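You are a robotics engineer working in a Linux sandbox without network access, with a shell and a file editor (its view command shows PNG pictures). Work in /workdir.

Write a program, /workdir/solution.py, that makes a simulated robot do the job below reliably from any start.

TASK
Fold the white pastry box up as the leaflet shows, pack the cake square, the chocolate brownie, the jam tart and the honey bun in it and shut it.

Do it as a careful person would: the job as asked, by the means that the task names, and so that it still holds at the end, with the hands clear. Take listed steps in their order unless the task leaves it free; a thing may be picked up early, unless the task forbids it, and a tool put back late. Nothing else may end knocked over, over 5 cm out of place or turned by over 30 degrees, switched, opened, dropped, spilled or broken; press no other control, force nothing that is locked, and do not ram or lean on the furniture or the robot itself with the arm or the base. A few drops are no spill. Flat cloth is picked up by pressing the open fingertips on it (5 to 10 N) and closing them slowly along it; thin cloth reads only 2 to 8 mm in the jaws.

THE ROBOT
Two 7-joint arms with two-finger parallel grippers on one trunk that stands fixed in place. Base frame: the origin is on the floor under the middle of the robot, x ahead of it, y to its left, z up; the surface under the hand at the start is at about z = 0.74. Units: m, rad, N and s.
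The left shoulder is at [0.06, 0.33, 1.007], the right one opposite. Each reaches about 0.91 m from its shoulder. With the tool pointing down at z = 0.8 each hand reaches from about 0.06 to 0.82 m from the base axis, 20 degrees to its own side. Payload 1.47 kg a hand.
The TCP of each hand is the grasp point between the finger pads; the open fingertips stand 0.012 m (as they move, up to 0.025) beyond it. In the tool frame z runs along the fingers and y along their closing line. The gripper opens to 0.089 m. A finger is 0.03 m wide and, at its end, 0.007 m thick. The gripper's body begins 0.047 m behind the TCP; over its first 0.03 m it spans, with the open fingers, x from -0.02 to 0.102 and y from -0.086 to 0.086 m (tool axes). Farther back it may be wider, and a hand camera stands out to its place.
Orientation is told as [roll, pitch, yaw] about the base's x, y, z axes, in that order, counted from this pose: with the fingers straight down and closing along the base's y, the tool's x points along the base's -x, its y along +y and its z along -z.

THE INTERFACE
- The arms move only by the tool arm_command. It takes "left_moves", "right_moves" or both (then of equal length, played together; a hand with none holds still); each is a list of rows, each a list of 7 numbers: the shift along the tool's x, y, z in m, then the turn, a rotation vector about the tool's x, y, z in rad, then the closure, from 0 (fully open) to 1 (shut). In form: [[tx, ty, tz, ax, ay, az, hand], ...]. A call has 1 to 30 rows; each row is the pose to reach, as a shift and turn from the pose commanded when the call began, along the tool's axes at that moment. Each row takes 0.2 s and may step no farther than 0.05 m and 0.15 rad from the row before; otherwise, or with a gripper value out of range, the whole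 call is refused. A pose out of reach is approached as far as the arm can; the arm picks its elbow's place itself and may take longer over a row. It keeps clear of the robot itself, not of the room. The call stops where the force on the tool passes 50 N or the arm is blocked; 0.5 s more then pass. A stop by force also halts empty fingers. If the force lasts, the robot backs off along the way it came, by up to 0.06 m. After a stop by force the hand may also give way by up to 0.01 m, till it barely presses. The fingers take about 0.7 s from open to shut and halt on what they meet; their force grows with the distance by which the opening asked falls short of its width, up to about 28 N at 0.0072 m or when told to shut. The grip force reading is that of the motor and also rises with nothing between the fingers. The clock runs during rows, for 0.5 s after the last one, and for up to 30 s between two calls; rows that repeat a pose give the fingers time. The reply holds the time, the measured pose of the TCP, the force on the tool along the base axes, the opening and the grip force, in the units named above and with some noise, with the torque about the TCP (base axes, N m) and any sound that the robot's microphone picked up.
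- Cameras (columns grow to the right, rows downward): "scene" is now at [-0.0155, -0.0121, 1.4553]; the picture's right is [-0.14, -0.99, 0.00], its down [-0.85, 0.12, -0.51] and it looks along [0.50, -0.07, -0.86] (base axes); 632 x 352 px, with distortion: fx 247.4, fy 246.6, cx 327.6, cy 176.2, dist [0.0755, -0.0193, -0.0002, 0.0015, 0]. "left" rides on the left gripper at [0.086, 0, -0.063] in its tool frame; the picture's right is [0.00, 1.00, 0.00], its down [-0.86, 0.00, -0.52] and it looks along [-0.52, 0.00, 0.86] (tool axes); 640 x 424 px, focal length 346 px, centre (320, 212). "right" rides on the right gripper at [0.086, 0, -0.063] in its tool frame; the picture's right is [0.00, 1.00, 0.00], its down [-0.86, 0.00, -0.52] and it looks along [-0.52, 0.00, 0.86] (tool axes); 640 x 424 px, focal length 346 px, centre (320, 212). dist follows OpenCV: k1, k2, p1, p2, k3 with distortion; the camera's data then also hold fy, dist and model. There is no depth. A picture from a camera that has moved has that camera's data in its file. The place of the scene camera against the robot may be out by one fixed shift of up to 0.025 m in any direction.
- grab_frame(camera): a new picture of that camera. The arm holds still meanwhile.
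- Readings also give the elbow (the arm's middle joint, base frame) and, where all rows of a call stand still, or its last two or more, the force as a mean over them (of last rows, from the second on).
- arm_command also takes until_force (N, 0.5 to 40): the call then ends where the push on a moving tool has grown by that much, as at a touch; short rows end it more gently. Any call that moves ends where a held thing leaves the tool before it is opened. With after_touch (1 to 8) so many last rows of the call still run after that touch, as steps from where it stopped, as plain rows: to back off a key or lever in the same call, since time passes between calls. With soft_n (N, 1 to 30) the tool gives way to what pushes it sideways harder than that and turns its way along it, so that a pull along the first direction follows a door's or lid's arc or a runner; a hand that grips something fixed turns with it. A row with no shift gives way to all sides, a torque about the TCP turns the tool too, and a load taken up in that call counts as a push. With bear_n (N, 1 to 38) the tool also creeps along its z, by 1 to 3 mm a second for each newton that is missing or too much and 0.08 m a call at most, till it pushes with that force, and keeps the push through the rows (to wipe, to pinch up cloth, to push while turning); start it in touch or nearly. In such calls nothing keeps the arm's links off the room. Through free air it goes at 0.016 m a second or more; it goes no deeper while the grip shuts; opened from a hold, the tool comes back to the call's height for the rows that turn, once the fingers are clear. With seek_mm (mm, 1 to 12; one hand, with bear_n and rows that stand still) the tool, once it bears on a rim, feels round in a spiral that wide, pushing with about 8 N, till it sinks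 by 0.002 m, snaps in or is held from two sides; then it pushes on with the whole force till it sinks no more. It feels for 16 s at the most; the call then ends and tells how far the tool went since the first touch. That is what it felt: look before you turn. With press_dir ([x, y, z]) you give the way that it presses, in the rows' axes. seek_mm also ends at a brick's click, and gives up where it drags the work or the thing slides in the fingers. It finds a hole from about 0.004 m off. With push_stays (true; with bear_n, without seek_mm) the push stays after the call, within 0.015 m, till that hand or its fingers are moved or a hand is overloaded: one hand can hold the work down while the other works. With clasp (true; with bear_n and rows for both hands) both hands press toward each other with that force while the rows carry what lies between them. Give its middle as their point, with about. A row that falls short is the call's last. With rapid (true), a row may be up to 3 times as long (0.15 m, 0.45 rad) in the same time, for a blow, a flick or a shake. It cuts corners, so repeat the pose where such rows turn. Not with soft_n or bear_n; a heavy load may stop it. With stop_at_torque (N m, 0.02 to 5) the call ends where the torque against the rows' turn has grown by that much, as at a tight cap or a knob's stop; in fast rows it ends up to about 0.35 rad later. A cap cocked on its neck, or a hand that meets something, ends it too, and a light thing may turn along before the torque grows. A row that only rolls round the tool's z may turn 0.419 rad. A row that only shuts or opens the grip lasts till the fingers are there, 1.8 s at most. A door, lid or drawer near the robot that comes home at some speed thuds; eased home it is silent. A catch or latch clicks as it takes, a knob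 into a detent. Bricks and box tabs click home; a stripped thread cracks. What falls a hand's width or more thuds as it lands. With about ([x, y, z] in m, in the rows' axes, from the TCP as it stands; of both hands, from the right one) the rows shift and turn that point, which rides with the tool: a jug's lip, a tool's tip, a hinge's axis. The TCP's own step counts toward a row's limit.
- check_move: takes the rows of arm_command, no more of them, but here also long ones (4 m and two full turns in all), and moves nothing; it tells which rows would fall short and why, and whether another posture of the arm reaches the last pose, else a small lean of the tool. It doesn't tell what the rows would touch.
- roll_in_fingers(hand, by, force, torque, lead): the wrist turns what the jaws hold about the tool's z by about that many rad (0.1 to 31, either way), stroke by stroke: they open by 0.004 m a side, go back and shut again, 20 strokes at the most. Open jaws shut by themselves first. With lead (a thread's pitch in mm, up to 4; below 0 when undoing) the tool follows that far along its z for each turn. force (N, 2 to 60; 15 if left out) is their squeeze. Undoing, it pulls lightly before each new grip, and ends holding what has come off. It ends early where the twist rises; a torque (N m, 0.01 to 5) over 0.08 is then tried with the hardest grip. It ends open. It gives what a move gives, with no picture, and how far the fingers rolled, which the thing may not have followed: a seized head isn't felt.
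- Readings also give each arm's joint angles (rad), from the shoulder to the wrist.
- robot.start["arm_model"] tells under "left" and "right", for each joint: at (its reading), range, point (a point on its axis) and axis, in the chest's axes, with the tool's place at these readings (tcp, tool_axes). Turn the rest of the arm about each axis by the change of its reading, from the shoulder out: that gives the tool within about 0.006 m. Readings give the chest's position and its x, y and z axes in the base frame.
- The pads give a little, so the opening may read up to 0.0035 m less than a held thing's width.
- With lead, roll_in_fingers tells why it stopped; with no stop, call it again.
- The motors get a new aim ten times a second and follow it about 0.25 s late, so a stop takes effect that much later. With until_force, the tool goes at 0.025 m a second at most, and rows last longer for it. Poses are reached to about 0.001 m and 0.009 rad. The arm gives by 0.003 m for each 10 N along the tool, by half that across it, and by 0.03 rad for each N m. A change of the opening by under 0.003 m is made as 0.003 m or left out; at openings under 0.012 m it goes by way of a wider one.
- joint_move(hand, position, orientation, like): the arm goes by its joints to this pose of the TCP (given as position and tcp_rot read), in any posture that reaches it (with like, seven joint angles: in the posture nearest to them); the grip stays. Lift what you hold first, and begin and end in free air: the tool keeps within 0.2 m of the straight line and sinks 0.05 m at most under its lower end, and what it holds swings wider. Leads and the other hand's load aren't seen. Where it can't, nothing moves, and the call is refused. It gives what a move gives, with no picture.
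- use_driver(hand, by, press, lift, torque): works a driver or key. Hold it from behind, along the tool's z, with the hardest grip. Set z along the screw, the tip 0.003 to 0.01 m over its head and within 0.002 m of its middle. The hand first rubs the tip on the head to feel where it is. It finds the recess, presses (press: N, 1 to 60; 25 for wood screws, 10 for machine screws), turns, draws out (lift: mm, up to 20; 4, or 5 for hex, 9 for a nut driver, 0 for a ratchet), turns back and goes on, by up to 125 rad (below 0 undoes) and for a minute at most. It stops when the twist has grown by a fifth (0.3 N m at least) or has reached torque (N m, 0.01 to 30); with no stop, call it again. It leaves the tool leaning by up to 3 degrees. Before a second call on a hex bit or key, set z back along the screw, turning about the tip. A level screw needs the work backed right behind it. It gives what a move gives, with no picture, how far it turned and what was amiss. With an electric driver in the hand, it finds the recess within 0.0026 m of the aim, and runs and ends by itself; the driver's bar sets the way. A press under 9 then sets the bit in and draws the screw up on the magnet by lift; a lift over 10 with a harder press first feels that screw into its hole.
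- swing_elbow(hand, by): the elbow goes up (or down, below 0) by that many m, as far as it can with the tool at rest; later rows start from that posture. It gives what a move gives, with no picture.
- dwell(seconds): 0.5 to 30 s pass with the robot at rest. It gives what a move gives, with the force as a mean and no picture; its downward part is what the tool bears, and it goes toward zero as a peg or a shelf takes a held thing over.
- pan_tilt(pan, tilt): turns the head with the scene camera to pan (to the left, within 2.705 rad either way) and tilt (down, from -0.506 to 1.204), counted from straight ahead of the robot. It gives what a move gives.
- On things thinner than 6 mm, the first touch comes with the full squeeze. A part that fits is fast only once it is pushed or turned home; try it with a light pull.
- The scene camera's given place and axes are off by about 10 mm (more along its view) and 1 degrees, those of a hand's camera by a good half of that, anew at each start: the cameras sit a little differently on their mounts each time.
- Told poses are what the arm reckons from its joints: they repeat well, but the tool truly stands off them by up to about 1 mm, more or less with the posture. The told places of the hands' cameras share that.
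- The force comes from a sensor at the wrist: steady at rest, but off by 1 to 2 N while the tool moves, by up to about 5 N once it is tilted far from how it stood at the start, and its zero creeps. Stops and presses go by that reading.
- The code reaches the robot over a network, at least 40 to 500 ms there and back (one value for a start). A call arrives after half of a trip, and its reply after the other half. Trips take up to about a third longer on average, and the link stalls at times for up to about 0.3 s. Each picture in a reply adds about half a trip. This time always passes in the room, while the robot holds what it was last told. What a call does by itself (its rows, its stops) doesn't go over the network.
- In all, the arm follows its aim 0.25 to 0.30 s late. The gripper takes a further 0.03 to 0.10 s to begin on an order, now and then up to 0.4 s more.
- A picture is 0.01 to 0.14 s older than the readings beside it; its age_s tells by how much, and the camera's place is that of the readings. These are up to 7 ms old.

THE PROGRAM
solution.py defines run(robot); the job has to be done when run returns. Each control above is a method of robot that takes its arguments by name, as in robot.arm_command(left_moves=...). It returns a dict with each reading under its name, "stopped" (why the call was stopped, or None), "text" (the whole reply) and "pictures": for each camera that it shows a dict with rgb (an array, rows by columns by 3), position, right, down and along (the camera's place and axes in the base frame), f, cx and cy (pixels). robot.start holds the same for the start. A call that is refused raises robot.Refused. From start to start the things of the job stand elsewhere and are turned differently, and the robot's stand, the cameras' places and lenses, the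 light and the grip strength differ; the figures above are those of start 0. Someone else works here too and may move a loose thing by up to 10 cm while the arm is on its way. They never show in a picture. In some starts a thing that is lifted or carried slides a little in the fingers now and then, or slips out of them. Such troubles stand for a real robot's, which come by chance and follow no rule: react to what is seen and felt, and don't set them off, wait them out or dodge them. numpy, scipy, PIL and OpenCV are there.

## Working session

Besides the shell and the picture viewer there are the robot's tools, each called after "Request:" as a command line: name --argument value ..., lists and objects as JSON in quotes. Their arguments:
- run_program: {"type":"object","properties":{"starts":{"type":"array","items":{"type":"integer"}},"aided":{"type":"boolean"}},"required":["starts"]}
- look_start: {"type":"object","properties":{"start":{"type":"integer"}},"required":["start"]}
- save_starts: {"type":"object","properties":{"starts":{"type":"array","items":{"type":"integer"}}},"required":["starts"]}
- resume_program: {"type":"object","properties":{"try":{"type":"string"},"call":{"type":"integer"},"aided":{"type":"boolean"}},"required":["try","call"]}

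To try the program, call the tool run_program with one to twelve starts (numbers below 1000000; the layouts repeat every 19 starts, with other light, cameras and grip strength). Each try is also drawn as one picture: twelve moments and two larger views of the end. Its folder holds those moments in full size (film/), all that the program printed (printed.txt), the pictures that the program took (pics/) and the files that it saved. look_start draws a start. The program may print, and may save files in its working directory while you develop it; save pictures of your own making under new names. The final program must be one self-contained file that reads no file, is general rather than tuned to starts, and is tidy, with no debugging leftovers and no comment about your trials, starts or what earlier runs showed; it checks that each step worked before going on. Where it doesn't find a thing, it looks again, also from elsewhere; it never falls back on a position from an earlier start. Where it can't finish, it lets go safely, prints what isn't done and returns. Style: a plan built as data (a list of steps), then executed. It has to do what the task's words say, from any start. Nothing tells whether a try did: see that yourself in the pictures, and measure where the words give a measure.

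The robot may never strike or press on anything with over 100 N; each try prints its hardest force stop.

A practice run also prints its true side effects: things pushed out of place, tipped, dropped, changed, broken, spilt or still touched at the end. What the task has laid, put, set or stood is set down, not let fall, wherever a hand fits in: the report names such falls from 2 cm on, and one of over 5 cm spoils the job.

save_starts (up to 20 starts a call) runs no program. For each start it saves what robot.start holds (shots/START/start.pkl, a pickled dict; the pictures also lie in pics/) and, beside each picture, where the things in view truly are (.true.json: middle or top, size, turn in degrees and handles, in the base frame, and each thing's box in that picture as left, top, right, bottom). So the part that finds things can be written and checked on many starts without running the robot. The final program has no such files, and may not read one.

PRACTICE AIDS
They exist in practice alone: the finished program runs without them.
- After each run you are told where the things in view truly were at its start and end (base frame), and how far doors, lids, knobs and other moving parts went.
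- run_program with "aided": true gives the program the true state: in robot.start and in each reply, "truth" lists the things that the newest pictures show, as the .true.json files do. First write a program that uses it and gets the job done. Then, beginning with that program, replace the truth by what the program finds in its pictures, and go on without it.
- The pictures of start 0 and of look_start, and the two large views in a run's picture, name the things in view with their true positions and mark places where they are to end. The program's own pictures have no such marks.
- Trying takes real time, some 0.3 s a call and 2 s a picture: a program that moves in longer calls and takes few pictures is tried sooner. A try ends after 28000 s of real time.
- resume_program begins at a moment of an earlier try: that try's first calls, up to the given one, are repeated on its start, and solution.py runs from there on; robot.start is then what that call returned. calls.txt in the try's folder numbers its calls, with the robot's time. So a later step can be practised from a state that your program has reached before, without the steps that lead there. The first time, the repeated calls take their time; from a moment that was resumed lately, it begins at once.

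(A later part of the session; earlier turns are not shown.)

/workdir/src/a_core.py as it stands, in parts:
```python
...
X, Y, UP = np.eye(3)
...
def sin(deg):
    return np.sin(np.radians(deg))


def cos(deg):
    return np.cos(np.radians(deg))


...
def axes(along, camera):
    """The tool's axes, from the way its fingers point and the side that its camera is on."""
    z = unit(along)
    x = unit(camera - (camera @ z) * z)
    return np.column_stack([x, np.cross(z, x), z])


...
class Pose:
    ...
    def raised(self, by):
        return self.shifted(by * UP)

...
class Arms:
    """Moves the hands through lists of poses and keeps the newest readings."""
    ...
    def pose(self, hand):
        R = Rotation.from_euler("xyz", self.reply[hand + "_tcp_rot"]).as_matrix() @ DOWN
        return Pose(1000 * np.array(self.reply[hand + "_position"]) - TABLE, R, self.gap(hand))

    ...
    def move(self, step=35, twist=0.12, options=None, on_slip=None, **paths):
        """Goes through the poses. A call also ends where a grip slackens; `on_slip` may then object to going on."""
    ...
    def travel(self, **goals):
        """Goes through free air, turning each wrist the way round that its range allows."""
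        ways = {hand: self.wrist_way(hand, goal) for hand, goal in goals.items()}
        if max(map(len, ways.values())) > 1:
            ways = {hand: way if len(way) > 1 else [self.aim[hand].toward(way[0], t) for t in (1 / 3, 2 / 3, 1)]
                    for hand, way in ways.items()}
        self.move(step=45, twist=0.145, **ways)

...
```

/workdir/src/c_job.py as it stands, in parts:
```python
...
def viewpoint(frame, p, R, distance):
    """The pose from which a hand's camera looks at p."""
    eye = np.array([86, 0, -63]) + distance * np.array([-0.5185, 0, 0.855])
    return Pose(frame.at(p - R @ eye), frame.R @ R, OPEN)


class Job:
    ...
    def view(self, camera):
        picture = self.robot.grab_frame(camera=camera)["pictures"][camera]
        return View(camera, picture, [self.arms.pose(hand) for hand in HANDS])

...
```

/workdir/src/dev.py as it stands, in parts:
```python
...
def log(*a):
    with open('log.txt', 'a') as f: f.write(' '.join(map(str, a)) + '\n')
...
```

Request:
run_program --starts '[6,7,12,0]' --aided true

```text
start 6: the program ran to its end; ended at 578 s after 276 calls; force stops 3, the hardest at 51 N; side effects: none; picture: runs/059_start6/film.png
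truly, at the start (base frame, m): white pastry box middle [0.318, -0.004, 0.741], turned 175.0 degrees; cake square middle [0.493, 0.188, 0.752], turned -11.0 degrees; white pastry box inside top [0.318, -0.005, 0.743], turned 175.0 degrees; chocolate brownie middle [0.542, 0.287, 0.751], turned 87.0 degrees; jam tart middle [0.471, 0.282, 0.75], turned -1.0 degrees; honey bun middle [0.364, 0.293, 0.752], turned -9.0 degrees; folded yellow t-shirt middle [0.36, 0.501, 0.77], turned -89.0 degrees; white pastry box left side middle [0.424, -0.014, 0.741], turned to -0.0 degrees (shut 90.0, open 0.0); folded pink t-shirt middle [0.366, 0.506, 0.75], turned -91.0 degrees; box leaflet middle [0.599, -0.194, 0.873], turned -98.0 degrees; white pastry box left back ear middle [0.413, -0.124, 0.741], turned to 0.0 degrees (shut 90.0, open 0.0); white pastry box left front ear middle [0.434, 0.098, 0.741], turned to -0.0 degrees (shut 90.0, open 0.0); t-shirt leaflet middle [0.689, 0.4, 0.873], turned -90.0 degrees; white pastry box back wall middle [0.307, -0.114, 0.741], turned to -0.0 degrees (shut 90.0, open 0.0); white pastry box front wall middle [0.328, 0.107, 0.741], turned to -0.0 degrees (shut 90.0, open 0.0); white pastry box left lid wing middle [0.393, -0.232, 0.741], turned to 0.0 degrees (shut 90.0, open 0.0)
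truly, at the end (base frame, m): white pastry box middle [0.353, -0.052, 0.741], turned -180.0 degrees; cake square middle [0.493, 0.188, 0.752], turned -11.0 degrees; white pastry box inside top [0.353, -0.054, 0.743], turned -180.0 degrees; chocolate brownie middle [0.542, 0.287, 0.751], turned 87.0 degrees; jam tart middle [0.471, 0.282, 0.75], turned -1.0 degrees; honey bun middle [0.364, 0.293, 0.752], turned -9.0 degrees; white pastry box lid flap middle [0.354, -0.334, 0.846], turned to 64.4 degrees (shut 90.0, open 0.0); white pastry box right lid wing middle [0.277, -0.254, 0.812], turned to 92.3 degrees (shut 90.0, open 0.0); t-shirt leaflet middle [0.689, 0.4, 0.873], turned -90.0 degrees; white pastry box lid middle [0.353, -0.259, 0.793], turned to -0.3 degrees (shut 90.0, open 0.0); white pastry box left lid wing middle [0.43, -0.254, 0.812], turned to 90.8 degrees (shut 90.0, open 0.0); folded yellow t-shirt middle [0.36, 0.501, 0.77], turned -89.0 degrees; folded pink t-shirt middle [0.366, 0.506, 0.75], turned -91.0 degrees; white pastry box wall top middle [0.353, 0.031, 0.791], turned to 89.2 degrees (shut 90.0, open 0.0); white pastry box back wall middle [0.353, -0.161, 0.751], turned to 23.6 degrees (shut 90.0, open 0.0); white pastry box right back ear middle [0.3, -0.135, 0.765], turned to 91.0 degrees (shut 90.0, open 0.0)
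truly, parts that move: white pastry box left side turns from 90 (shut) to 0 (open) degrees: -0 at the start, -0 to 141.5 on the way, 90 at the end; white pastry box left back ear turns from 90 (shut) to 0 (open) degrees: 0 at the start, -14.4 to 172 on the way, 89.2 at the end; white pastry box left front ear turns from 90 (shut) to 0 (open) degrees: -0 at the start, -14.4 to 172 on the way, 89.6 at the end; white pastry box back wall turns from 90 (shut) to 0 (open) degrees: -0 at the start, -0 to 91.2 on the way, 23.6 at the end; white pastry box front wall turns from 90 (shut) to 0 (open) degrees: -0 at the start, -0 to 95.6 on the way, 89.4 at the end; white pastry box left lid wing turns from 90 (shut) to 0 (open) degrees: 0 at the start, 0 to 172 on the way, 90.8 at the end; white pastry box inner wall turns from 90 (shut) to 0 (open) degrees: 0 at the start, -0.7 to 109.9 on the way, 90 at the end; white pastry box lid turns from 90 (shut) to 0 (open) degrees: 0 at the start, -2.4 to 4.2 on the way, -0.3 at the end
Could not pack the chocolate brownie: dev. Not done: pack the chocolate brownie; pack the honey bun; pack the jam tart; pack the cake square; slide the box to the middle; shut the lid

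start 7: the program ran to its end; ended at 663 s after 357 calls; force stops 0; side effects: none; picture: runs/059_start7/film.png
truly, at the start (base frame, m): white pastry box middle [0.52, -0.183, 0.741], turned 169.0 degrees; cake square middle [0.488, 0.128, 0.752], turned 4.0 degrees; white pastry box inside top [0.52, -0.185, 0.743], turned 169.0 degrees; chocolate brownie middle [0.372, 0.099, 0.751], turned -98.0 degrees; jam tart middle [0.594, 0.082, 0.75], turned 118.0 degrees; honey bun middle [0.348, -0.048, 0.752], turned 18.0 degrees; box leaflet middle [0.749, -0.304, 0.873], turned -95.0 degrees; white pastry box left side middle [0.624, -0.204, 0.741], turned to 0.0 degrees (shut 90.0, open 0.0); white pastry box left back ear middle [0.603, -0.313, 0.741], turned to 0.0 degrees (shut 90.0, open 0.0); white pastry box back wall middle [0.499, -0.293, 0.741], turned to -0.0 degrees (shut 90.0, open 0.0); white pastry box left front ear middle [0.646, -0.094, 0.741], turned to -0.0 degrees (shut 90.0, open 0.0); white pastry box front wall middle [0.542, -0.074, 0.741], turned to -0.0 degrees (shut 90.0, open 0.0); folded yellow t-shirt middle [0.46, 0.351, 0.77], turned -89.0 degrees; white pastry box left lid wing middle [0.572, -0.418, 0.741], turned to 0.0 degrees (shut 90.0, open 0.0); white pastry box wall top middle [0.547, -0.047, 0.741], turned to -0.0 degrees (shut 90.0, open 0.0); white pastry box right side middle [0.416, -0.163, 0.741], turned to 0.0 degrees (shut 90.0, open 0.0)
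truly, at the end (base frame, m): white pastry box inside top [0.42, 0.003, 0.743], turned -180.0 degrees; white pastry box wall top middle [0.42, 0.088, 0.791], turned to 88.0 degrees (shut 90.0, open 0.0); white pastry box lid flap middle [0.42, 0.08, 0.769], turned to 86.5 degrees (shut 90.0, open 0.0); white pastry box inner wall middle [0.42, 0.085, 0.767], turned to 91.1 degrees (shut 90.0, open 0.0); white pastry box front wall middle [0.42, 0.092, 0.766], turned to 89.4 degrees (shut 90.0, open 0.0); white pastry box lid middle [0.42, -0.002, 0.79], turned to 93.2 degrees (shut 90.0, open 0.0); white pastry box right lid wing middle [0.344, 0.0, 0.77], turned to 91.2 degrees (shut 90.0, open 0.0); white pastry box left lid wing middle [0.497, 0.001, 0.77], turned to 90.9 degrees (shut 90.0, open 0.0); white pastry box right side middle [0.339, 0.005, 0.766], turned to 91.0 degrees (shut 90.0, open 0.0); white pastry box left side middle [0.502, 0.005, 0.766], turned to 90.3 degrees (shut 90.0, open 0.0); white pastry box back wall middle [0.421, -0.083, 0.766], turned to 87.5 degrees (shut 90.0, open 0.0); folded yellow t-shirt middle [0.46, 0.351, 0.77], turned -89.0 degrees; folded pink t-shirt middle [0.466, 0.357, 0.75], turned -91.0 degrees; t-shirt leaflet middle [0.789, 0.25, 0.873], turned -90.0 degrees; box leaflet middle [0.749, -0.304, 0.873], turned -95.0 degrees
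truly, parts that move: white pastry box left side turns from 90 (shut) to 0 (open) degrees: 0 at the start, 0 to 140.6 on the way, 90.3 at the end; white pastry box left back ear turns from 90 (shut) to 0 (open) degrees: 0 at the start, -12.5 to 172 on the way, 89.4 at the end; white pastry box back wall turns from 90 (shut) to 0 (open) degrees: -0 at the start, -0.8 to 90.7 on the way, 87.5 at the end; white pastry box left front ear turns from 90 (shut) to 0 (open) degrees: -0 at the start, -12.5 to 172 on the way, 89.6 at the end; white pastry box front wall turns from 90 (shut) to 0 (open) degrees: -0 at the start, -0 to 92.6 on the way, 89.4 at the end; white pastry box left lid wing turns from 90 (shut) to 0 (open) degrees: 0 at the start, 0 to 172 on the way, 90.9 at the end; white pastry box wall top turns from 90 (shut) to 0 (open) degrees: -0 at the start, -0 to 98.3 on the way, 88 at the end; white pastry box right side turns from 90 (shut) to 0 (open) degrees: 0 at the start, 0 to 137.9 on the way, 91 at the end

start 12: the program ran to its end; ended at 625 s after 326 calls; force stops 0; side effects: none; picture: runs/059_start12/film.png
truly, at the start (base frame, m): white pastry box middle [0.462, -0.034, 0.741], turned 163.0 degrees; cake square middle [0.329, 0.224, 0.752], turned -114.0 degrees; white pastry box inside top [0.462, -0.036, 0.743], turned 163.0 degrees; chocolate brownie middle [0.415, 0.213, 0.751], turned 86.0 degrees; jam tart middle [0.379, 0.335, 0.75], turned 45.0 degrees; honey bun middle [0.562, 0.239, 0.752], turned 19.0 degrees; white pastry box back wall middle [0.429, -0.14, 0.741], turned to -0.0 degrees (shut 90.0, open 0.0); white pastry box left side middle [0.564, -0.066, 0.741], turned to 0.0 degrees (shut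 90.0, open 0.0); white pastry box left back ear middle [0.53, -0.172, 0.741], turned to 0.0 degrees (shut 90.0, open 0.0); white pastry box right side middle [0.361, -0.003, 0.741], turned to 0.0 degrees (shut 90.0, open 0.0); white pastry box right back ear middle [0.328, -0.108, 0.741], turned to 0.0 degrees (shut 90.0, open 0.0); folded yellow t-shirt middle [0.41, 0.501, 0.77], turned -89.0 degrees; white pastry box front wall middle [0.495, 0.072, 0.741], turned to -0.0 degrees (shut 90.0, open 0.0); box leaflet middle [0.718, -0.089, 0.873], turned -92.0 degrees; white pastry box lid middle [0.397, -0.242, 0.741], turned to 0.0 degrees (shut 90.0, open 0.0); white pastry box wall top middle [0.504, 0.099, 0.741], turned to -0.0 degrees (shut 90.0, open 0.0)
truly, at the end (base frame, m): white pastry box inside top [0.421, -0.005, 0.743], turned -180.0 degrees; white pastry box wall top middle [0.421, 0.081, 0.791], turned to 89.8 degrees (shut 90.0, open 0.0); white pastry box lid flap middle [0.421, 0.072, 0.767], turned to 86.0 degrees (shut 90.0, open 0.0); white pastry box front wall middle [0.421, 0.084, 0.766], turned to 89.4 degrees (shut 90.0, open 0.0); white pastry box inner wall middle [0.421, 0.077, 0.766], turned to 89.3 degrees (shut 90.0, open 0.0); white pastry box lid middle [0.421, -0.01, 0.789], turned to 93.8 degrees (shut 90.0, open 0.0); white pastry box left lid wing middle [0.498, -0.007, 0.77], turned to 91.0 degrees (shut 90.0, open 0.0); white pastry box right lid wing middle [0.344, -0.008, 0.77], turned to 91.3 degrees (shut 90.0, open 0.0); white pastry box left side middle [0.502, -0.003, 0.766], turned to 90.3 degrees (shut 90.0, open 0.0); white pastry box right side middle [0.34, -0.003, 0.766], turned to 91.0 degrees (shut 90.0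, open 0.0); white pastry box back wall middle [0.421, -0.091, 0.766], turned to 87.5 degrees (shut 90.0, open 0.0); box leaflet middle [0.718, -0.089, 0.873], turned -92.0 degrees
truly, parts that move: white pastry box back wall turns from 90 (shut) to 0 (open) degrees: -0 at the start, -0.3 to 91.2 on the way, 87.5 at the end; white pastry box left side turns from 90 (shut) to 0 (open) degrees: 0 at the start, 0 to 140.5 on the way, 90.3 at the end; white pastry box left back ear turns from 90 (shut) to 0 (open) degrees: 0 at the start, -12.3 to 172 on the way, 89.5 at the end; white pastry box right side turns from 90 (shut) to 0 (open) degrees: 0 at the start, 0 to 137.8 on the way, 91 at the end; white pastry box right back ear turns from 90 (shut) to 0 (open) degrees: 0 at the start, -5.1 to 172 on the way, 89.5 at the end; white pastry box front wall turns from 90 (shut) to 0 (open) degrees: -0 at the start, -0 to 93.8 on the way, 89.4 at the end; white pastry box lid turns from 90 (shut) to 0 (open) degrees: 0 at the start, -1.9 to 93.8 on the way, 93.8 at the end; white pastry box wall top turns from 90 (shut) to 0 (open) degrees: -0 at the start, -0 to 98.6 on the way, 89.8 at the end

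start 0: the program ran to its end; ended at 367 s after 166 calls; force stops 0; side effects: none; picture: runs/059_start0/film.png
truly, at the start (base frame, m): white pastry box middle [0.388, -0.248, 0.741], turned 172.0 degrees; cake square middle [0.487, -0.026, 0.752], turned -127.0 degrees; white pastry box inside top [0.388, -0.25, 0.743], turned 172.0 degrees; chocolate brownie middle [0.445, 0.156, 0.751], turned -36.0 degrees; jam tart middle [0.338, 0.175, 0.75], turned 152.0 degrees; honey bun middle [0.318, 0.013, 0.752], turned -119.0 degrees; white pastry box front wall middle [0.404, -0.138, 0.741], turned to -0.0 degrees (shut 90.0, open 0.0); white pastry box left side middle [0.493, -0.263, 0.741], turned to 0.0 degrees (shut 90.0, open 0.0); white pastry box wall top middle [0.407, -0.11, 0.741], turned to -0.0 degrees (shut 90.0, open 0.0); white pastry box right side middle [0.283, -0.234, 0.741], turned to -0.0 degrees (shut 90.0, open 0.0); white pastry box left front ear middle [0.509, -0.151, 0.741], turned to -0.0 degrees (shut 90.0, open 0.0); white pastry box back wall middle [0.373, -0.358, 0.741], turned to -0.0 degrees (shut 90.0, open 0.0); white pastry box inner wall middle [0.411, -0.083, 0.741], turned to 0.0 degrees (shut 90.0, open 0.0); white pastry box right front ear middle [0.299, -0.122, 0.741], turned to -0.0 degrees (shut 90.0, open 0.0); t-shirt leaflet middle [0.739, 0.25, 0.873], turned -90.0 degrees; white pastry box left back ear middle [0.478, -0.372, 0.741], turned to 0.0 degrees (shut 90.0, open 0.0)
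truly, at the end (base frame, m): white pastry box middle [0.349, -0.192, 0.741], turned 172.0 degrees; cake square middle [0.487, -0.026, 0.752], turned -127.0 degrees; white pastry box inside top [0.349, -0.194, 0.743], turned 172.0 degrees; chocolate brownie middle [0.445, 0.156, 0.751], turned -36.0 degrees; jam tart middle [0.338, 0.175, 0.75], turned 152.0 degrees; honey bun middle [0.318, 0.013, 0.752], turned -119.0 degrees; white pastry box wall top middle [0.361, -0.109, 0.791], turned to 88.8 degrees (shut 90.0, open 0.0); white pastry box front wall middle [0.362, -0.106, 0.766], turned to 89.4 degrees (shut 90.0, open 0.0); white pastry box inner wall middle [0.361, -0.113, 0.766], turned to 90.3 degrees (shut 90.0, open 0.0); white pastry box right side middle [0.268, -0.18, 0.766], turned to 89.0 degrees (shut 90.0, open 0.0); white pastry box left side middle [0.43, -0.204, 0.766], turned to 89.9 degrees (shut 90.0, open 0.0); white pastry box right back ear middle [0.282, -0.273, 0.766], turned to 76.5 degrees (shut 90.0, open 0.0); white pastry box left back ear middle [0.39, -0.288, 0.766], turned to 77.7 degrees (shut 90.0, open 0.0); white pastry box back wall middle [0.333, -0.302, 0.742], turned to 1.5 degrees (shut 90.0, open 0.0); white pastry box lid middle [0.318, -0.406, 0.753], turned to 6.0 degrees (shut 90.0, open 0.0); white pastry box left lid wing middle [0.413, -0.423, 0.754], turned to 1.2 degrees (shut 90.0, open 0.0)
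truly, parts that move: white pastry box front wall turns from 90 (shut) to 0 (open) degrees: -0 at the start, -0 to 93.7 on the way, 89.4 at the end; white pastry box left side turns from 90 (shut) to 0 (open) degrees: 0 at the start, 0 to 141.3 on the way, 89.9 at the end; white pastry box wall top turns from 90 (shut) to 0 (open) degrees: -0 at the start, -0 to 98.3 on the way, 88.8 at the end; white pastry box right side turns from 90 (shut) to 0 (open) degrees: -0 at the start, -0 to 138.3 on the way, 89 at the end; white pastry box left front ear turns from 90 (shut) to 0 (open) degrees: -0 at the start, -14 to 172 on the way, 89.6 at the end; white pastry box back wall turns from 90 (shut) to 0 (open) degrees: -0 at the start, -0.1 to 25.2 on the way, 1.5 at the end; white pastry box inner wall turns from 90 (shut) to 0 (open) degrees: 0 at the start, 0 to 108.6 on the way, 90.3 at the end; white pastry box right front ear turns from 90 (shut) to 0 (open) degrees: -0 at the start, -5 to 172 on the way, 89.6 at the end
Could not raise the back wall: dev. Not done: raise the back wall; fold the lid's wings and flap; square the wings; pack the chocolate brownie; pack the honey bun; pack the jam tart; pack the cake square; slide the box to the middle; shut the lid
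```

```bash
cd /workdir; for r in 6 7 12 0; do echo "#### $r"; W=200 ./lg 059_start$r | sed -E 's/ (fs|ns|ffe|nfe|fbe|nbe|wt|iw)=(8[89]|9[0-3])\b//g; s/ \| err( nfe=[0-9.]+| ffe=[0-9.]+)* *( |$)/ /g' | cut -c1-700; done
```

```text
#### 6
== 0 find the blank and the table's edge @ 0 t=0.0 edge 210.72254069369276 3.0 leaflet [ 514.7 -118.2 0. ] -7.0 x=318 y=-3 yaw=-5 | true x=318 y=-4 yaw=-5
1@11 places {'choc': array([-44., -2.]), 'hone': array([ 0., -1.]), 'jam ': array([ 0., -2.]), 'cake': array([-0., -2.])}
2@13 true x=318 y=-4 yaw=-5 y=1.8 true x=334 y=-55 yaw=0 true x=334 y=-55 yaw=2 
3@30 true ns=76 bw=3 x=334 y=-51 yaw=3 y=1.7
4@43 true fs=77 x=333 y=-51 yaw=2 
5@53 true fs=76 x=336 y=-51 yaw=2 
6@64 true fs=76 x=337 y=-51 yaw=2 
7@75 !! the arm was stopped: stopped in row 2 (right hand): the force on the tool passed its limit at 50 N (the readings are from after the stop); the commanded pose is now the measured one true fs=76 x=333 y=-51 yaw=2 true fs=75 x=334 y=-49 yaw=2 
8@96 !! the arm was stopped: stopped in row 3 (right hand): the force on the tool passed its limit at 51 N (the readings are from after the stop); the commanded pose is now the measured one true fs=75 x=335 y=-49 yaw=2 !! the arm was stopped: stopped in row 3 (right hand): the force on the tool passed its limit at 50 N (the readings are from after the stop); the commanded pose is now the measured one true fs=75 x=337 y=-49 yaw=2 true fs=75 x=338 y=-48 yaw=2 
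9@126 true fs=77 fw=17 x=337 y=-47 yaw=2 
10@134 true ns=73 fw=46 wt=48 bw=3 x=338 y=-49 yaw=0 
11@147 true fw=89 bw=3 x=336 y=-51 yaw=-1 
12@172 true fw=89 x=335 y=-52 yaw=-1 
13@180 true fw=89 fw=63 flap=65 x=352 y=-51 yaw=0 
14@201 true fw=89 fw=91 nw=92 flap=64 x=353 y=-52 yaw=0 
15@215 !! the chocolate brownie is not seen in the tray !! the chocolate brownie is not seen in the tray !! the chocolate brownie is not seen in the tray !! the chocolate brownie is not seen in the tray FAILED Failed(Failed('the chocolate brownie is not seen in the tray')) !! dev
end 276 fw=89 bw=24 fw=91 nw=92 flap=64 x=353 y=-52 yaw=0
#### 7
== 0 find the blank and the table's edge @ 0 t=0.0 edge 306.01031602866243 0.0 leaflet [ 656.2 -291.9 0. ] -5.0 x=521 y=-182 yaw=-11 | true x=520 y=-183 yaw=-11
1@11 places {'choc': array([0., 0.]), 'hone': array([-1., -0.]), 'jam ': array([-0., -1.]), 'cake': array([0., 0.])}
2@13 true x=520 y=-183 yaw=-11 true x=423 y=-294 yaw=-3 y=1.5 true x=424 y=-284 yaw=0 
3@32 true ns=74 bw=3 x=424 y=-281 yaw=0 
4@44 true fs=76 bw=3 x=423 y=-284 yaw=-1 y=1.7
5@54 true ns=73 x=425 y=-283 yaw=-1 
6@65 true ns=73 x=426 y=-285 yaw=-2 
7@76 true ns=73 x=428 y=-285 yaw=-2 
8@88 true ns=73 x=430 y=-285 yaw=-2 
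9@100 true fs=77 fw=16 x=429 y=-285 yaw=-1 
10@108 true ns=73 fw=46 wt=47 bw=3 x=383 y=-215 yaw=-6 fw=6.1 wt=77.6
11@121 true fbe=87 fw=89 bw=3 x=379 y=-215 yaw=-7 
12@144 true fw=89 x=380 y=-216 yaw=-7 nbe=-4.5
13@152 true fw=89 fw=62 flap=64 x=420 y=-214 yaw=0 y=1.6
14@173 true fw=89 fw=91 nw=92 flap=64 x=421 y=-215 yaw=0 fw=-5.3 y=1.7
15@187 held [-2.1 0.9] true [0.3 0.7 2.2] F 2.3 held [ 0.6 -2.1] true [ 0.5 -0.1 2. ] F 2.8 tray {'wnie': (array([-45., -24.]), array([-44., -23.]))}
16@202 held [-0.3 1.8] true [0.6 1.2 4.4] F 0.5 held [-0.3 1.8] true [-0. 0.7 4.4] F 0.5 tray {'wnie': (array([-68., 65.]), array([-44., -22.])), ' bun': (array([-23., 45.]), array([-22., 44.]))}
17@216 held [2.7 0.9] true [0.9 0.4 3.7] F 0.6 held [ 1.2 -1.5] true [-0.8 -1.7 3.8] F 1.1 tray {'tart': (array([42., 20.]), array([43., 21.])), 'wnie': (array([-66., 54.]), array([-44., -22.])), ' bun': (array([-22., 45.]), array([-21., 44.]))}
18@230 !! the cake square is not seen in the tray !! the cake square is not seen in the tray held [-2.4 -0.9] true [ 0.3 -0.5 3.4] F 1.5 held [-2.4 -0.6] true [-0.3 -1. 3.6] F 1.5 tray {'tart': (array([42., 21.]), array([43., 21.])), 'wnie': (array([-66., 54.]), array([-44., -21.])), ' bun': (array([-22., 45.]), array([-21., 45.])), 'uare': (array([ 25., -44.]), array([ 25
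19@315 true fw=89 fw=91 nw=92 flap=64 x=420 yaw=0 fw=-5.8 flap=-4.6
20@322 true fw=89 lid=93 fw=91 nw=91 flap=86 x=420 y=4 yaw=0 fw=-11.9 nw=-14.9 flap=-45.1 true fw=89 lid=93 fw=91 nw=91 flap=86 x=420 y=5 yaw=0 fw=-15.0 nw=-15.0 flap=-30.5
end 357 fw=89 bw=88 lid=93 fw=91 nw=91 flap=86 x=420 y=5 yaw=0
#### 12
== 0 find the blank and the table's edge @ 0 t=0.0 edge 255.47041017235384 -0.5 leaflet [ 621.1 -107.1 0. ] -2.0 x=462 y=-33 yaw=-17 | true x=462 y=-34 yaw=-17
1@11 places {'choc': array([-0., -1.]), 'hone': array([1., 1.]), 'jam ': array([-1., -1.]), 'cake': array([-1., -1.])}
2@13 true x=462 y=-34 yaw=-17 true x=385 y=-61 yaw=-5 true x=378 y=-61 yaw=-3 true x=377 y=-61 yaw=-2 true x=376 y=-61 yaw=-2 true x=375 y=-61 yaw=-2 !! the blank does not come to the table's edge true x=374 y=-62 yaw=-2 
3@60 true ns=74 bw=4 x=379 y=-59 yaw=-1 
4@72 true fs=76 ns=74 bw=4 x=379 y=-60 yaw=-1 
5@82 true fs=76 ns=72 x=381 y=-59 yaw=-1 
6@93 true ns=72 x=383 y=-59 yaw=-1 nbe=-3.1
7@104 true ns=72 x=385 y=-58 yaw=-1 
8@116 true ns=73 x=386 y=-57 yaw=-1 
9@128 true fs=76 fw=16 bw=3 x=386 y=-56 yaw=0 fbe=-3.3
10@136 true fs=76 fw=45 wt=47 bw=4 x=381 y=-57 yaw=0 fw=54.9 wt=-47.1 !! the front wall is not between the fingers true fs=76 fw=37 wt=42 bw=4 x=383 y=-56 yaw=0 
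11@160 true fw=89 x=380 y=-56 yaw=-1 
12@185 true fw=89 x=380 y=-56 yaw=-1 flap=-3.0
13@193 true fw=89 fw=62 flap=64 x=422 y=-55 yaw=0 fw=-4.2
14@214 true fw=89 fw=91 nw=92 flap=64 x=421 y=-56 yaw=0 fw=-4.8 nw=-5.1 y=2.2
15@228 held [0.6 1.8] true [0.8 0.4 4.5] F 1.0 held [ 1.8 -1.8] true [-0.1 -0.1 4.1] F 1.1 tray {'wnie': (array([-43., -23.]), array([-42., -22.]))}
16@243 held [2.7 0. ] true [-0.6 1.2 6.7] F 0.8 held [0.3 1.8] true [0.8 0.6 7. ] F 1.2 tray {' bun': (array([-20., 43.]), array([-19., 43.])), 'wnie': (array([-43., -22.]), array([-42., -21.]))}
17@257 held [2.1 3.3] true [0.1 1.7 5.7] F 1.4 held [ 3. -0.6] true [1.7 0.8 5.3] F 0.9 tray {' bun': (array([-21., 43.]), array([-19., 44.])), 'tart': (array([43., 20.]), array([44., 21.])), 'wnie': (array([-65., 69.]), array([-42., -20.]))}
18@271 held [2.4 1.5] true [0.4 0.2 5.4] F 1.3 held [1.2 2.7] true [ 1.6 -0.2 4.9] F 1.4 tray {' bun': (array([-20., 43.]), array([-19., 43.])), 'tart': (array([43., 20.]), array([44., 21.])), 'uare': (array([ 26., -45.]), array([ 27., -44.]))}
19@285 true fw=89 fw=91 nw=92 flap=64 x=421 yaw=0 fw=-5.4 nw=-5.1 flap=-4.3
20@292 true fw=89 lid=94 fw=91 nw=91 flap=86 x=421 y=7 yaw=0 fw=-10.7 nw=-3.3 flap=-43.4 y=-11.9 true fw=89 lid=94 fw=91 nw=91 flap=86 x=421 y=-3 yaw=0 lid=4.2 fw=-9.4 nw=-18.8 flap=-26.0
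end 326 fw=89 bw=88 lid=94 fw=91 nw=91 flap=86 x=421 y=-3 yaw=0
#### 0
== 0 find the blank and the table's edge @ 0 t=0.0 edge 227.47857352402818 -1.0 leaflet [ 593.3 -273.4 0. ] 2.5 x=388 y=-247 yaw=-8 | true x=388 y=-248 yaw=-8
1@11 places {'choc': array([-0., -1.]), 'hone': array([-1., -0.]), 'jam ': array([-1., 0.]), 'cake': array([-0., -1.])}
2@13 true x=388 y=-248 yaw=-8 true x=347 y=-242 yaw=-2 true x=346 y=-243 yaw=-1 
3@30 true ns=74 bw=4 x=345 y=-242 yaw=-1 
4@42 true ns=74 bw=4 x=344 y=-244 yaw=-2 
5@52 true ns=72 x=344 y=-244 yaw=-2 nbe=-5.8
6@63 true ns=72 x=342 y=-245 yaw=-4 fbe=-6.7 nbe=-5.7
7@74 true ns=72 x=345 y=-245 yaw=-4 fbe=-6.6 nbe=-5.7
8@86 true ns=73 x=346 y=-245 yaw=-4 fbe=-6.6 nbe=-5.7
9@98 true ns=73 fw=16 x=346 y=-244 yaw=-4 fbe=-6.6 nbe=-5.6
10@106 true ns=73 fw=45 wt=46 x=347 y=-182 yaw=-4 fbe=-6.2 nbe=-5.4 fw=6.5 wt=78.6
11@119 true fbe=75 nbe=71 fw=89 x=347 y=-176 yaw=-7 fbe=9.0 nbe=12.5
12@142 true fbe=76 nbe=72 fw=89 x=347 y=-181 yaw=-8 fbe=8.2 nbe=10.7 bw=3.2 true fbe=76 nbe=74 fw=89 x=348 y=-187 yaw=-8 fbe=7.4 nbe=8.9 bw=3.7 true fbe=78 nbe=76 fw=89 x=349 y=-192 yaw=-8 fbe=6.2 nbe=6.7 bw=3.5 !! not folded far enough: back wall FAILED Failed('not folded far enough: back wall') !! dev
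end 166 fbe=78 nbe=76 fw=89 lid=6 x=349 y=-192 yaw=-8
```

```bash
cd /workdir; ./lg 059_start0 5 6 11 12 | cut -c1-150 | grep -v look_down | head -64; ./lg 059_start6 7 8 | cut -c1-150 | grep -B3 -A1 'stopped in'| cut -c1-120 | head -24;  ./lg 059_start6 15 | cut -c1-120 | head -12
```

```text
== 5 fold the near back ear in after call 52 t=85.6
   53 fold_near_ba:1 R[44,-222,106]F[1,-1,1]g0/22  d[0,-1]-0 
   54 fold_near_ba:1 R[45,-221,13]F[0,-1,1]g0/22  d[0,-1]-0 
   55 fold_near_ba:1 R[44,-221,8]F[-5,1,20]g0/22 lid=0 tilt=4 d[0,-1]-0 
   56 fold_ear:19 L[-118,-148,84]F[1,0,0]g0/21  d[0,-1]-0 
   57 fold_ear:20 L[-52,-150,24]F[0,0,0]g0/21 nbe=55 bw=1 tilt=1 d[1,-1]-0 
   58 fold_ear:22 L[-81,-73,24]F[1,-3,0]g8/28 ns=88 nbe=172 d[0,-1]-0 
   59 fold_ear:24 L[-86,-128,85]F[0,0,0]g58/0 ns=72 nbe=90 d[0,-1]-0 
   60 fold_near_ba:3 R[44,-222,102]F[0,-1,0]g0/22 bw=2 d[0,-1]-0 
  true ns=72 nbe=90 x=344 y=-244 yaw=-2 | err nbe=-5.8
== 6 fold the far back ear in after call 63 t=105.2
   64 fold_far_bac:1 L[0,41,105]F[0,0,0]g0/22  d[1,-1]-0 
   65 fold_far_bac:1 L[0,41,12]F[0,0,0]g0/21  d[1,-1]-0 
   66 fold_far_bac:1 L[1,40,9]F[-4,6,20]g0/22  d[2,-3]-0 
   67 fold_ear:19 R[117,-125,87]F[1,-1,1]g0/23  d[2,-3]-0 
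   68 fold_ear:20 R[52,-138,27]F[0,-1,1]g0/23 fs=73 fbe=60 bw=0 d[-3,-3]-3 
   69 fold_ear:22 R[79,-59,27]F[-3,-2,4]g10/28 fs=85 fbe=172 d[0,-3]-2 
   70 fold_ear:24 R[85,-116,87]F[1,-1,1]g58/0 fs=74 fbe=91 d[0,-3]-2 
   71 fold_far_bac:3 L[0,42,96]F[1,0,0]g0/21  d[-1,-2]-2 
  true ns=72 fbe=91 nbe=90 x=342 y=-245 yaw=-4 | err fbe=-6.7 nbe=-5.7
== 11 roll the inner wall over the ears after call 119 t=232.7
   120 roll_inner_w:16 L[0,113,135]F[0,0,0]g74/0  d[0,-1]-0 
   121 roll_inner_w:17 L[0,98,55]F[0,0,0]g74/0  d[0,-1]-0 
   122 brace_sides:11 R[-1,-82,106]F[0,0,0]g89/0  d[0,-1]-0 
   123 brace_sides:12 R[1,-82,42]F[0,0,5]g59/0 fs=90 ns=92 d[0,-1]-0 
   124 brace_sides:13 R[2,-82,36]F[1,0,7]g60/1.5 fs=92 d[0,-1]-0 
   125 roll_inner_w:19 L[0,68,77]F[0,2,1]g74/1.1 fw=90 d[0,-1]-0 
   126 roll_inner_w:20 L[1,67,28]F[-1,-1,5]g35/1.1 nbe=86 wt=98 iw=34 d[1,-4]-0 
   127 roll_inner_w:22 L[1,74,21]F[-2,3,7]g20/28 wt=94 iw=65 d[1,-4]-0 
   128 roll_inner_w:32 L[1,74,21]F[-1,-2,9]g14/28 wt=73 iw=98 d[0,-6]-0 
   129 roll_inner_w:32 L[2,76,22]F[-2,0,7]g15/28 ffe=92 nfe=92 wt=71 iw=101 d[0,-6]-0 
   130 roll_inner_w:32 L[1,77,21]F[0,-5,6]g12/28 ffe=90 nfe=90 fbe=89 nbe=85 wt=67 iw=109 d[-1,-5]-0 
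   131 roll_inner_w:32 L[1,79,20]F[-3,1,11]g10/28 wt=76 iw=105 d[-1,-4]-0 
   132 roll_inner_w:32 L[0,75,15]F[0,0,0]g26/0 iw=102 d[-1,-4]-0 
   133 roll_inner_w:32 L[0,82,11]F[-1,-2,1]g10/28 fbe=85 nbe=81 d[-2,-1]-1 
   134 roll_inner_w:32 L[1,82,15]F[-3,4,8]g12/28  d[-1,-2]-1 heard: click, click
   135 roll_inner_w:32 L[1,80,16]F[-3,3,7]g11/28 fbe=84 d[-2,-3]-1 
   136 roll_inner_w:35 L[0,81,61]F[0,0,0]g0/23 fbe=82 nbe=80 d[-2,-2]-1 
   137 roll_inner_w:37 L[0,80,51]F[-8,7,24]g0/22 wt=91 iw=88 d[-2,-2]-1 
   138 roll_inner_w:38 L[1,81,119]F[0,0,0]g0/22  d[-2,-2]-1 
   139 roll_inner_w:39 R[1,-82,117]F[0,0,0]g57/0 fbe=75 nbe=71 d[0,5]-3 
  true ns=89 ffe=90 nfe=90 fbe=75 nbe=71 fw=89 wt=91 iw=88 x=347 y=-176 yaw=-7 | err fbe=9.0 nbe=12.5
== 12 raise the back wall after call 142 t=281.8
   143 crease_back_:4 L[-41,330,200]F[0,0,0]g0/23  d[1,0]+0 
   144 pitch_tray:3 R[82,4,89]F[-1,3,-1]g42/0  d[1,0]+0 
   145 pitch_tray:4 R[82,5,24]F[-1,3,0]g3/25  d[1,0]+0 
   146 pitch_tray:7 R[83,-119,92]F[2,1,7]g3/25 nbe=72 bw=12 tilt=36 d[1,-113]-1 
   147 pitch_tray:8 R[81,5,92]F[-1,3,-1]g40/0 bw=2 tilt=0 d[1,-5]-1 
  true fs=90 ns=89 ffe=90 nfe=90 fbe=76 nbe=72 fw=89 wt=90 iw=89 x=347 y=-181 yaw=-8 | err fbe=8.2 nbe=10.7 bw=3.2
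   151 crease_back_:4 L[-41,329,200]F[0,0,0]g0/22 lid=5 d[0,0]-0 
   152 pitch_tray:3 R[81,5,89]F[-1,3,-1]g40/0  d[0,0]-0 
   153 pitch_tray:4 R[82,5,24]F[-1,2,-1]g3/25  d[0,1]-0 
   154 pitch_tray:7 R[82,-119,92]F[1,0,6]g3/25 nbe=74 bw=14 tilt=37 d[0,-112]-1 
   155 pitch_tray:8 R[81,5,92]F[-1,2,-1]g40/0 bw=2 tilt=0 d[2,-6]-0 
  true fs=90 ns=89 ffe=90 nfe=90 fbe=76 nbe=74 fw=89 wt=90 iw=90 x=348 y=-187 yaw=-8 | err fbe=7.4 nbe=8.9 bw=3.7
   159 crease_back_:4 L[-40,328,201]F[0,-1,0]g0/21  d[0,0]+0 
   160 pitch_tray:3 R[82,5,89]F[-1,2,0]g40/0  d[0,0]+0 
   161 pitch_tray:4 R[81,5,24]F[-1,3,0]g3/25  d[0,0]+0 
   162 pitch_tray:7 R[82,-119,92]F[1,1,7]g3/25 nbe=76 bw=16 tilt=38 d[0,-111]-1 
   163 pitch_tray:8 R[82,4,92]F[-1,2,-1]g40/0 bw=2 tilt=0 d[2,-5]+0 
  true fs=90 ns=89 ffe=90 nfe=90 fbe=78 nbe=76 fw=89 wt=89 iw=90 x=349 y=-192 yaw=-8 | err fbe=6.2 nbe=6.7 bw=3.5
  !! not folded far enough: back wall
FAILED Failed('not folded far enough: back wall') 
  !! dev
   76 fold_front_e:1 L[101,170,110]F[0,0,0]g0/22  d[1,-1]-0 
   77 fold_front_e:2 R[0,-56,100]F[0,0,0]g0/23  d[1,-1]-0 
   78 fold_front_e:2 R[0,-56,6]F[0,0,0]g0/22  d[1,-1]-0 
   79 fold_front_e:2 R[1,-55,3]F[0,0,4]g6/0.7  d[1,-1]-0 stops so far: 1, the hardest at 50 N | stopped in row 2 (right 
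  !! the arm was stopped: stopped in row 2 (right hand): the force on the tool passed its limit at 50 N (the readings ar
   80 let_go:7 L[100,175,195]F[0,0,0]g0/22  d[1,-1]-0 stops so far: 1, the hardest at 50 N
--
   97 fold_front_e:1 L[-100,170,109]F[0,0,0]g0/22  d[0,0]-0 stops so far: 1, the hardest at 50 N
   98 fold_front_e:2 R[-1,-56,99]F[0,0,0]g0/23  d[0,0]-0 stops so far: 1, the hardest at 50 N
   99 fold_front_e:2 R[-1,-55,6]F[0,1,0]g0/23  d[0,0]-0 stops so far: 1, the hardest at 50 N
   100 fold_front_e:2 R[0,-55,3]F[-1,0,5]g6/0  d[2,0]-0 stops so far: 2, the hardest at 51 N | stopped in row 3 (right h
  !! the arm was stopped: stopped in row 3 (right hand): the force on the tool passed its limit at 51 N (the readings ar
   101 let_go:7 L[-99,175,192]F[0,0,0]g0/21  d[1,0]-0 stops so far: 2, the hardest at 51 N
--
   106 fold_front_e:1 L[-100,170,109]F[0,0,-1]g0/22  d[0,0]-0 stops so far: 2, the hardest at 51 N
   107 fold_front_e:2 R[0,-55,100]F[0,0,0]g0/22  d[0,0]-0 stops so far: 2, the hardest at 51 N
   108 fold_front_e:2 R[0,-55,5]F[0,0,0]g0/22  d[0,0]-0 stops so far: 2, the hardest at 51 N
   109 fold_front_e:2 R[0,-54,3]F[-1,-1,5]g6/0  d[1,0]-0 stops so far: 3, the hardest at 51 N | stopped in row 3 (right 
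  !! the arm was stopped: stopped in row 3 (right hand): the force on the tool passed its limit at 50 N (the readings ar
   110 let_go:7 L[-99,175,193]F[0,0,-1]g0/22  d[1,0]-0 stops so far: 3, the hardest at 51 N
== 15 pack the chocolate brownie after call 215 t=499.1
   216 hover:3 L[148,335,91]F[0,0,-1]g60/0 R[-20,-301,259]F[0,1,0]g0/23  d[0,0]-0 stops so far: 3, the hardest at 51 N
   218 hover:10 L[148,335,101]F[0,0,-1]g60/0  d[0,0]-0 stops so far: 3, the hardest at 51 N
   219 hover:3 L[188,337,90]F[0,0,0]g60/0 R[-20,-301,259]F[0,1,0]g0/22  d[0,0]-0 stops so far: 3, the hardest at 51 N
   221 hover:10 L[189,337,100]F[0,0,0]g60/0  d[0,0]-0 stops so far: 3, the hardest at 51 N
   222 list_pastrie:4 L[31,303,293]F[0,0,0]g89/0  d[0,0]-0 stops so far: 3, the hardest at 51 N
   224 hover:3 L[147,334,90]F[0,0,0]g60/0 R[-20,-301,259]F[0,1,0]g0/23  d[0,0]-0 stops so far: 3, the hardest at 51 N
   226 hover:10 L[146,334,100]F[0,0,0]g60/0  d[0,0]-0 stops so far: 3, the hardest at 51 N
   227 hover:3 L[211,336,90]F[0,0,0]g60/0 R[-20,-301,259]F[0,1,0]g0/23  d[0,0]-0 stops so far: 3, the hardest at 51 N
   229 hover:10 L[210,337,100]F[0,0,-1]g60/0  d[0,0]-0 stops so far: 3, the hardest at 51 N
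   230 list_pastrie:4 L[30,302,293]F[0,0,0]g89/0  d[0,0]-0 stops so far: 3, the hardest at 51 N
   232 hover:3 L[147,334,90]F[0,1,0]g60/0 R[-20,-301,259]F[0,1,0]g0/23  d[0,0]-0 stops so far: 3, the hardest at 51 N
```

```bash
cd /workdir
cat > src/x_exp.py <<'EOF'

_ease = Arms.ease_off
def ease(A, hand, by=100):
    if hand == 'right':
        A.travel(left=viewpoint(JOB.box, (0, -82, 40), axes(-cos(35) * UP - sin(35) * Y, -Y), 230)); JOB.view('left'); JOB.view('right')
        log('right', A.pose('right').tip, A.aim['right'].tip, A.reply['right_contact_force'])
        for k in range(10): A.move(right=A.aim['right'].raised(2.5))
    _ease(A, hand, by)
Arms.ease_off = ease
EOF
./mk dev from=059_start0:11 to=11 cheat=0 exp=x_exp.py
```

```text
resume 059_start0 call 119
```

Request:
resume_program --try "059_start0" --call 119 --aided true

```text
start 0: the program ran to its end; ended at 443 s after 109 calls; force stops 0; side effects: none; picture: runs/060_start0/film.png
truly, at the start (base frame, m): white pastry box middle [0.388, -0.248, 0.741], turned 172.0 degrees; cake square middle [0.487, -0.026, 0.752], turned -127.0 degrees; white pastry box inside top [0.388, -0.25, 0.743], turned 172.0 degrees; chocolate brownie middle [0.445, 0.156, 0.751], turned -36.0 degrees; jam tart middle [0.338, 0.175, 0.75], turned 152.0 degrees; honey bun middle [0.318, 0.013, 0.752], turned -119.0 degrees; white pastry box front wall middle [0.404, -0.138, 0.741], turned to -0.0 degrees (shut 90.0, open 0.0); white pastry box left side middle [0.493, -0.263, 0.741], turned to 0.0 degrees (shut 90.0, open 0.0); white pastry box wall top middle [0.407, -0.11, 0.741], turned to -0.0 degrees (shut 90.0, open 0.0); white pastry box right side middle [0.283, -0.234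, 0.741], turned to -0.0 degrees (shut 90.0, open 0.0); white pastry box left front ear middle [0.509, -0.151, 0.741], turned to -0.0 degrees (shut 90.0, open 0.0); white pastry box back wall middle [0.373, -0.358, 0.741], turned to -0.0 degrees (shut 90.0, open 0.0); white pastry box inner wall middle [0.411, -0.083, 0.741], turned to 0.0 degrees (shut 90.0, open 0.0); white pastry box right front ear middle [0.299, -0.122, 0.741], turned to -0.0 degrees (shut 90.0, open 0.0); t-shirt leaflet middle [0.739, 0.25, 0.873], turned -90.0 degrees; white pastry box left back ear middle [0.478, -0.372, 0.741], turned to 0.0 degrees (shut 90.0, open 0.0)
truly, at the end (base frame, m): white pastry box middle [0.329, -0.188, 0.741], turned 175.0 degrees; cake square middle [0.487, -0.026, 0.752], turned -127.0 degrees; white pastry box inside top [0.329, -0.189, 0.743], turned 175.0 degrees; chocolate brownie middle [0.445, 0.156, 0.751], turned -36.0 degrees; jam tart middle [0.338, 0.175, 0.75], turned 152.0 degrees; honey bun middle [0.318, 0.013, 0.752], turned -119.0 degrees; white pastry box wall top middle [0.336, -0.104, 0.791], turned to 90.5 degrees (shut 90.0, open 0.0); white pastry box front wall middle [0.337, -0.101, 0.766], turned to 89.4 degrees (shut 90.0, open 0.0); white pastry box inner wall middle [0.336, -0.108, 0.766], turned to 88.6 degrees (shut 90.0, open 0.0); white pastry box left back ear middle [0.376, -0.284, 0.766], turned to 70.9 degrees (shut 90.0, open 0.0); white pastry box right back ear middle [0.266, -0.275, 0.765], turned to 70.2 degrees (shut 90.0, open 0.0); white pastry box right side middle [0.248, -0.18, 0.766], turned to 91.1 degrees (shut 90.0, open 0.0); white pastry box back wall middle [0.319, -0.298, 0.742], turned to 0.3 degrees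 (shut 90.0, open 0.0); white pastry box left side middle [0.41, -0.195, 0.766], turned to 90.2 degrees (shut 90.0, open 0.0); white pastry box lid middle [0.31, -0.404, 0.742], turned to -0.4 degrees (shut 90.0, open 0.0); white pastry box left lid wing middle [0.406, -0.416, 0.742], turned to 1.3 degrees (shut 90.0, open 0.0)
truly, parts that move: white pastry box front wall turns from 90 (shut) to 0 (open) degrees: -0 at the start, -0 to 93.7 on the way, 89.4 at the end; white pastry box left side turns from 90 (shut) to 0 (open) degrees: 0 at the start, 0 to 141.3 on the way, 90.2 at the end; white pastry box wall top turns from 90 (shut) to 0 (open) degrees: -0 at the start, -0 to 98.5 on the way, 90.5 at the end; white pastry box right side turns from 90 (shut) to 0 (open) degrees: -0 at the start, -0 to 138.3 on the way, 91.1 at the end; white pastry box left front ear turns from 90 (shut) to 0 (open) degrees: -0 at the start, -14 to 172 on the way, 89.6 at the end; white pastry box back wall turns from 90 (shut) to 0 (open) degrees: -0 at the start, -2.4 to 25.2 on the way, 0.3 at the end; white pastry box inner wall turns from 90 (shut) to 0 (open) degrees: 0 at the start, 0 to 108 on the way, 88.6 at the end; white pastry box right front ear turns from 90 (shut) to 0 (open) degrees: -0 at the start, -5 to 172 on the way, 89.6 at the end
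Could not roll the inner wall over the ears: dev. Not done: roll the inner wall over the ears; raise the back wall; fold the lid's wings and flap; square the wings; pack the chocolate brownie; pack the honey bun; pack the jam tart; pack the cake square; slide the box to the middle; shut the lid
```

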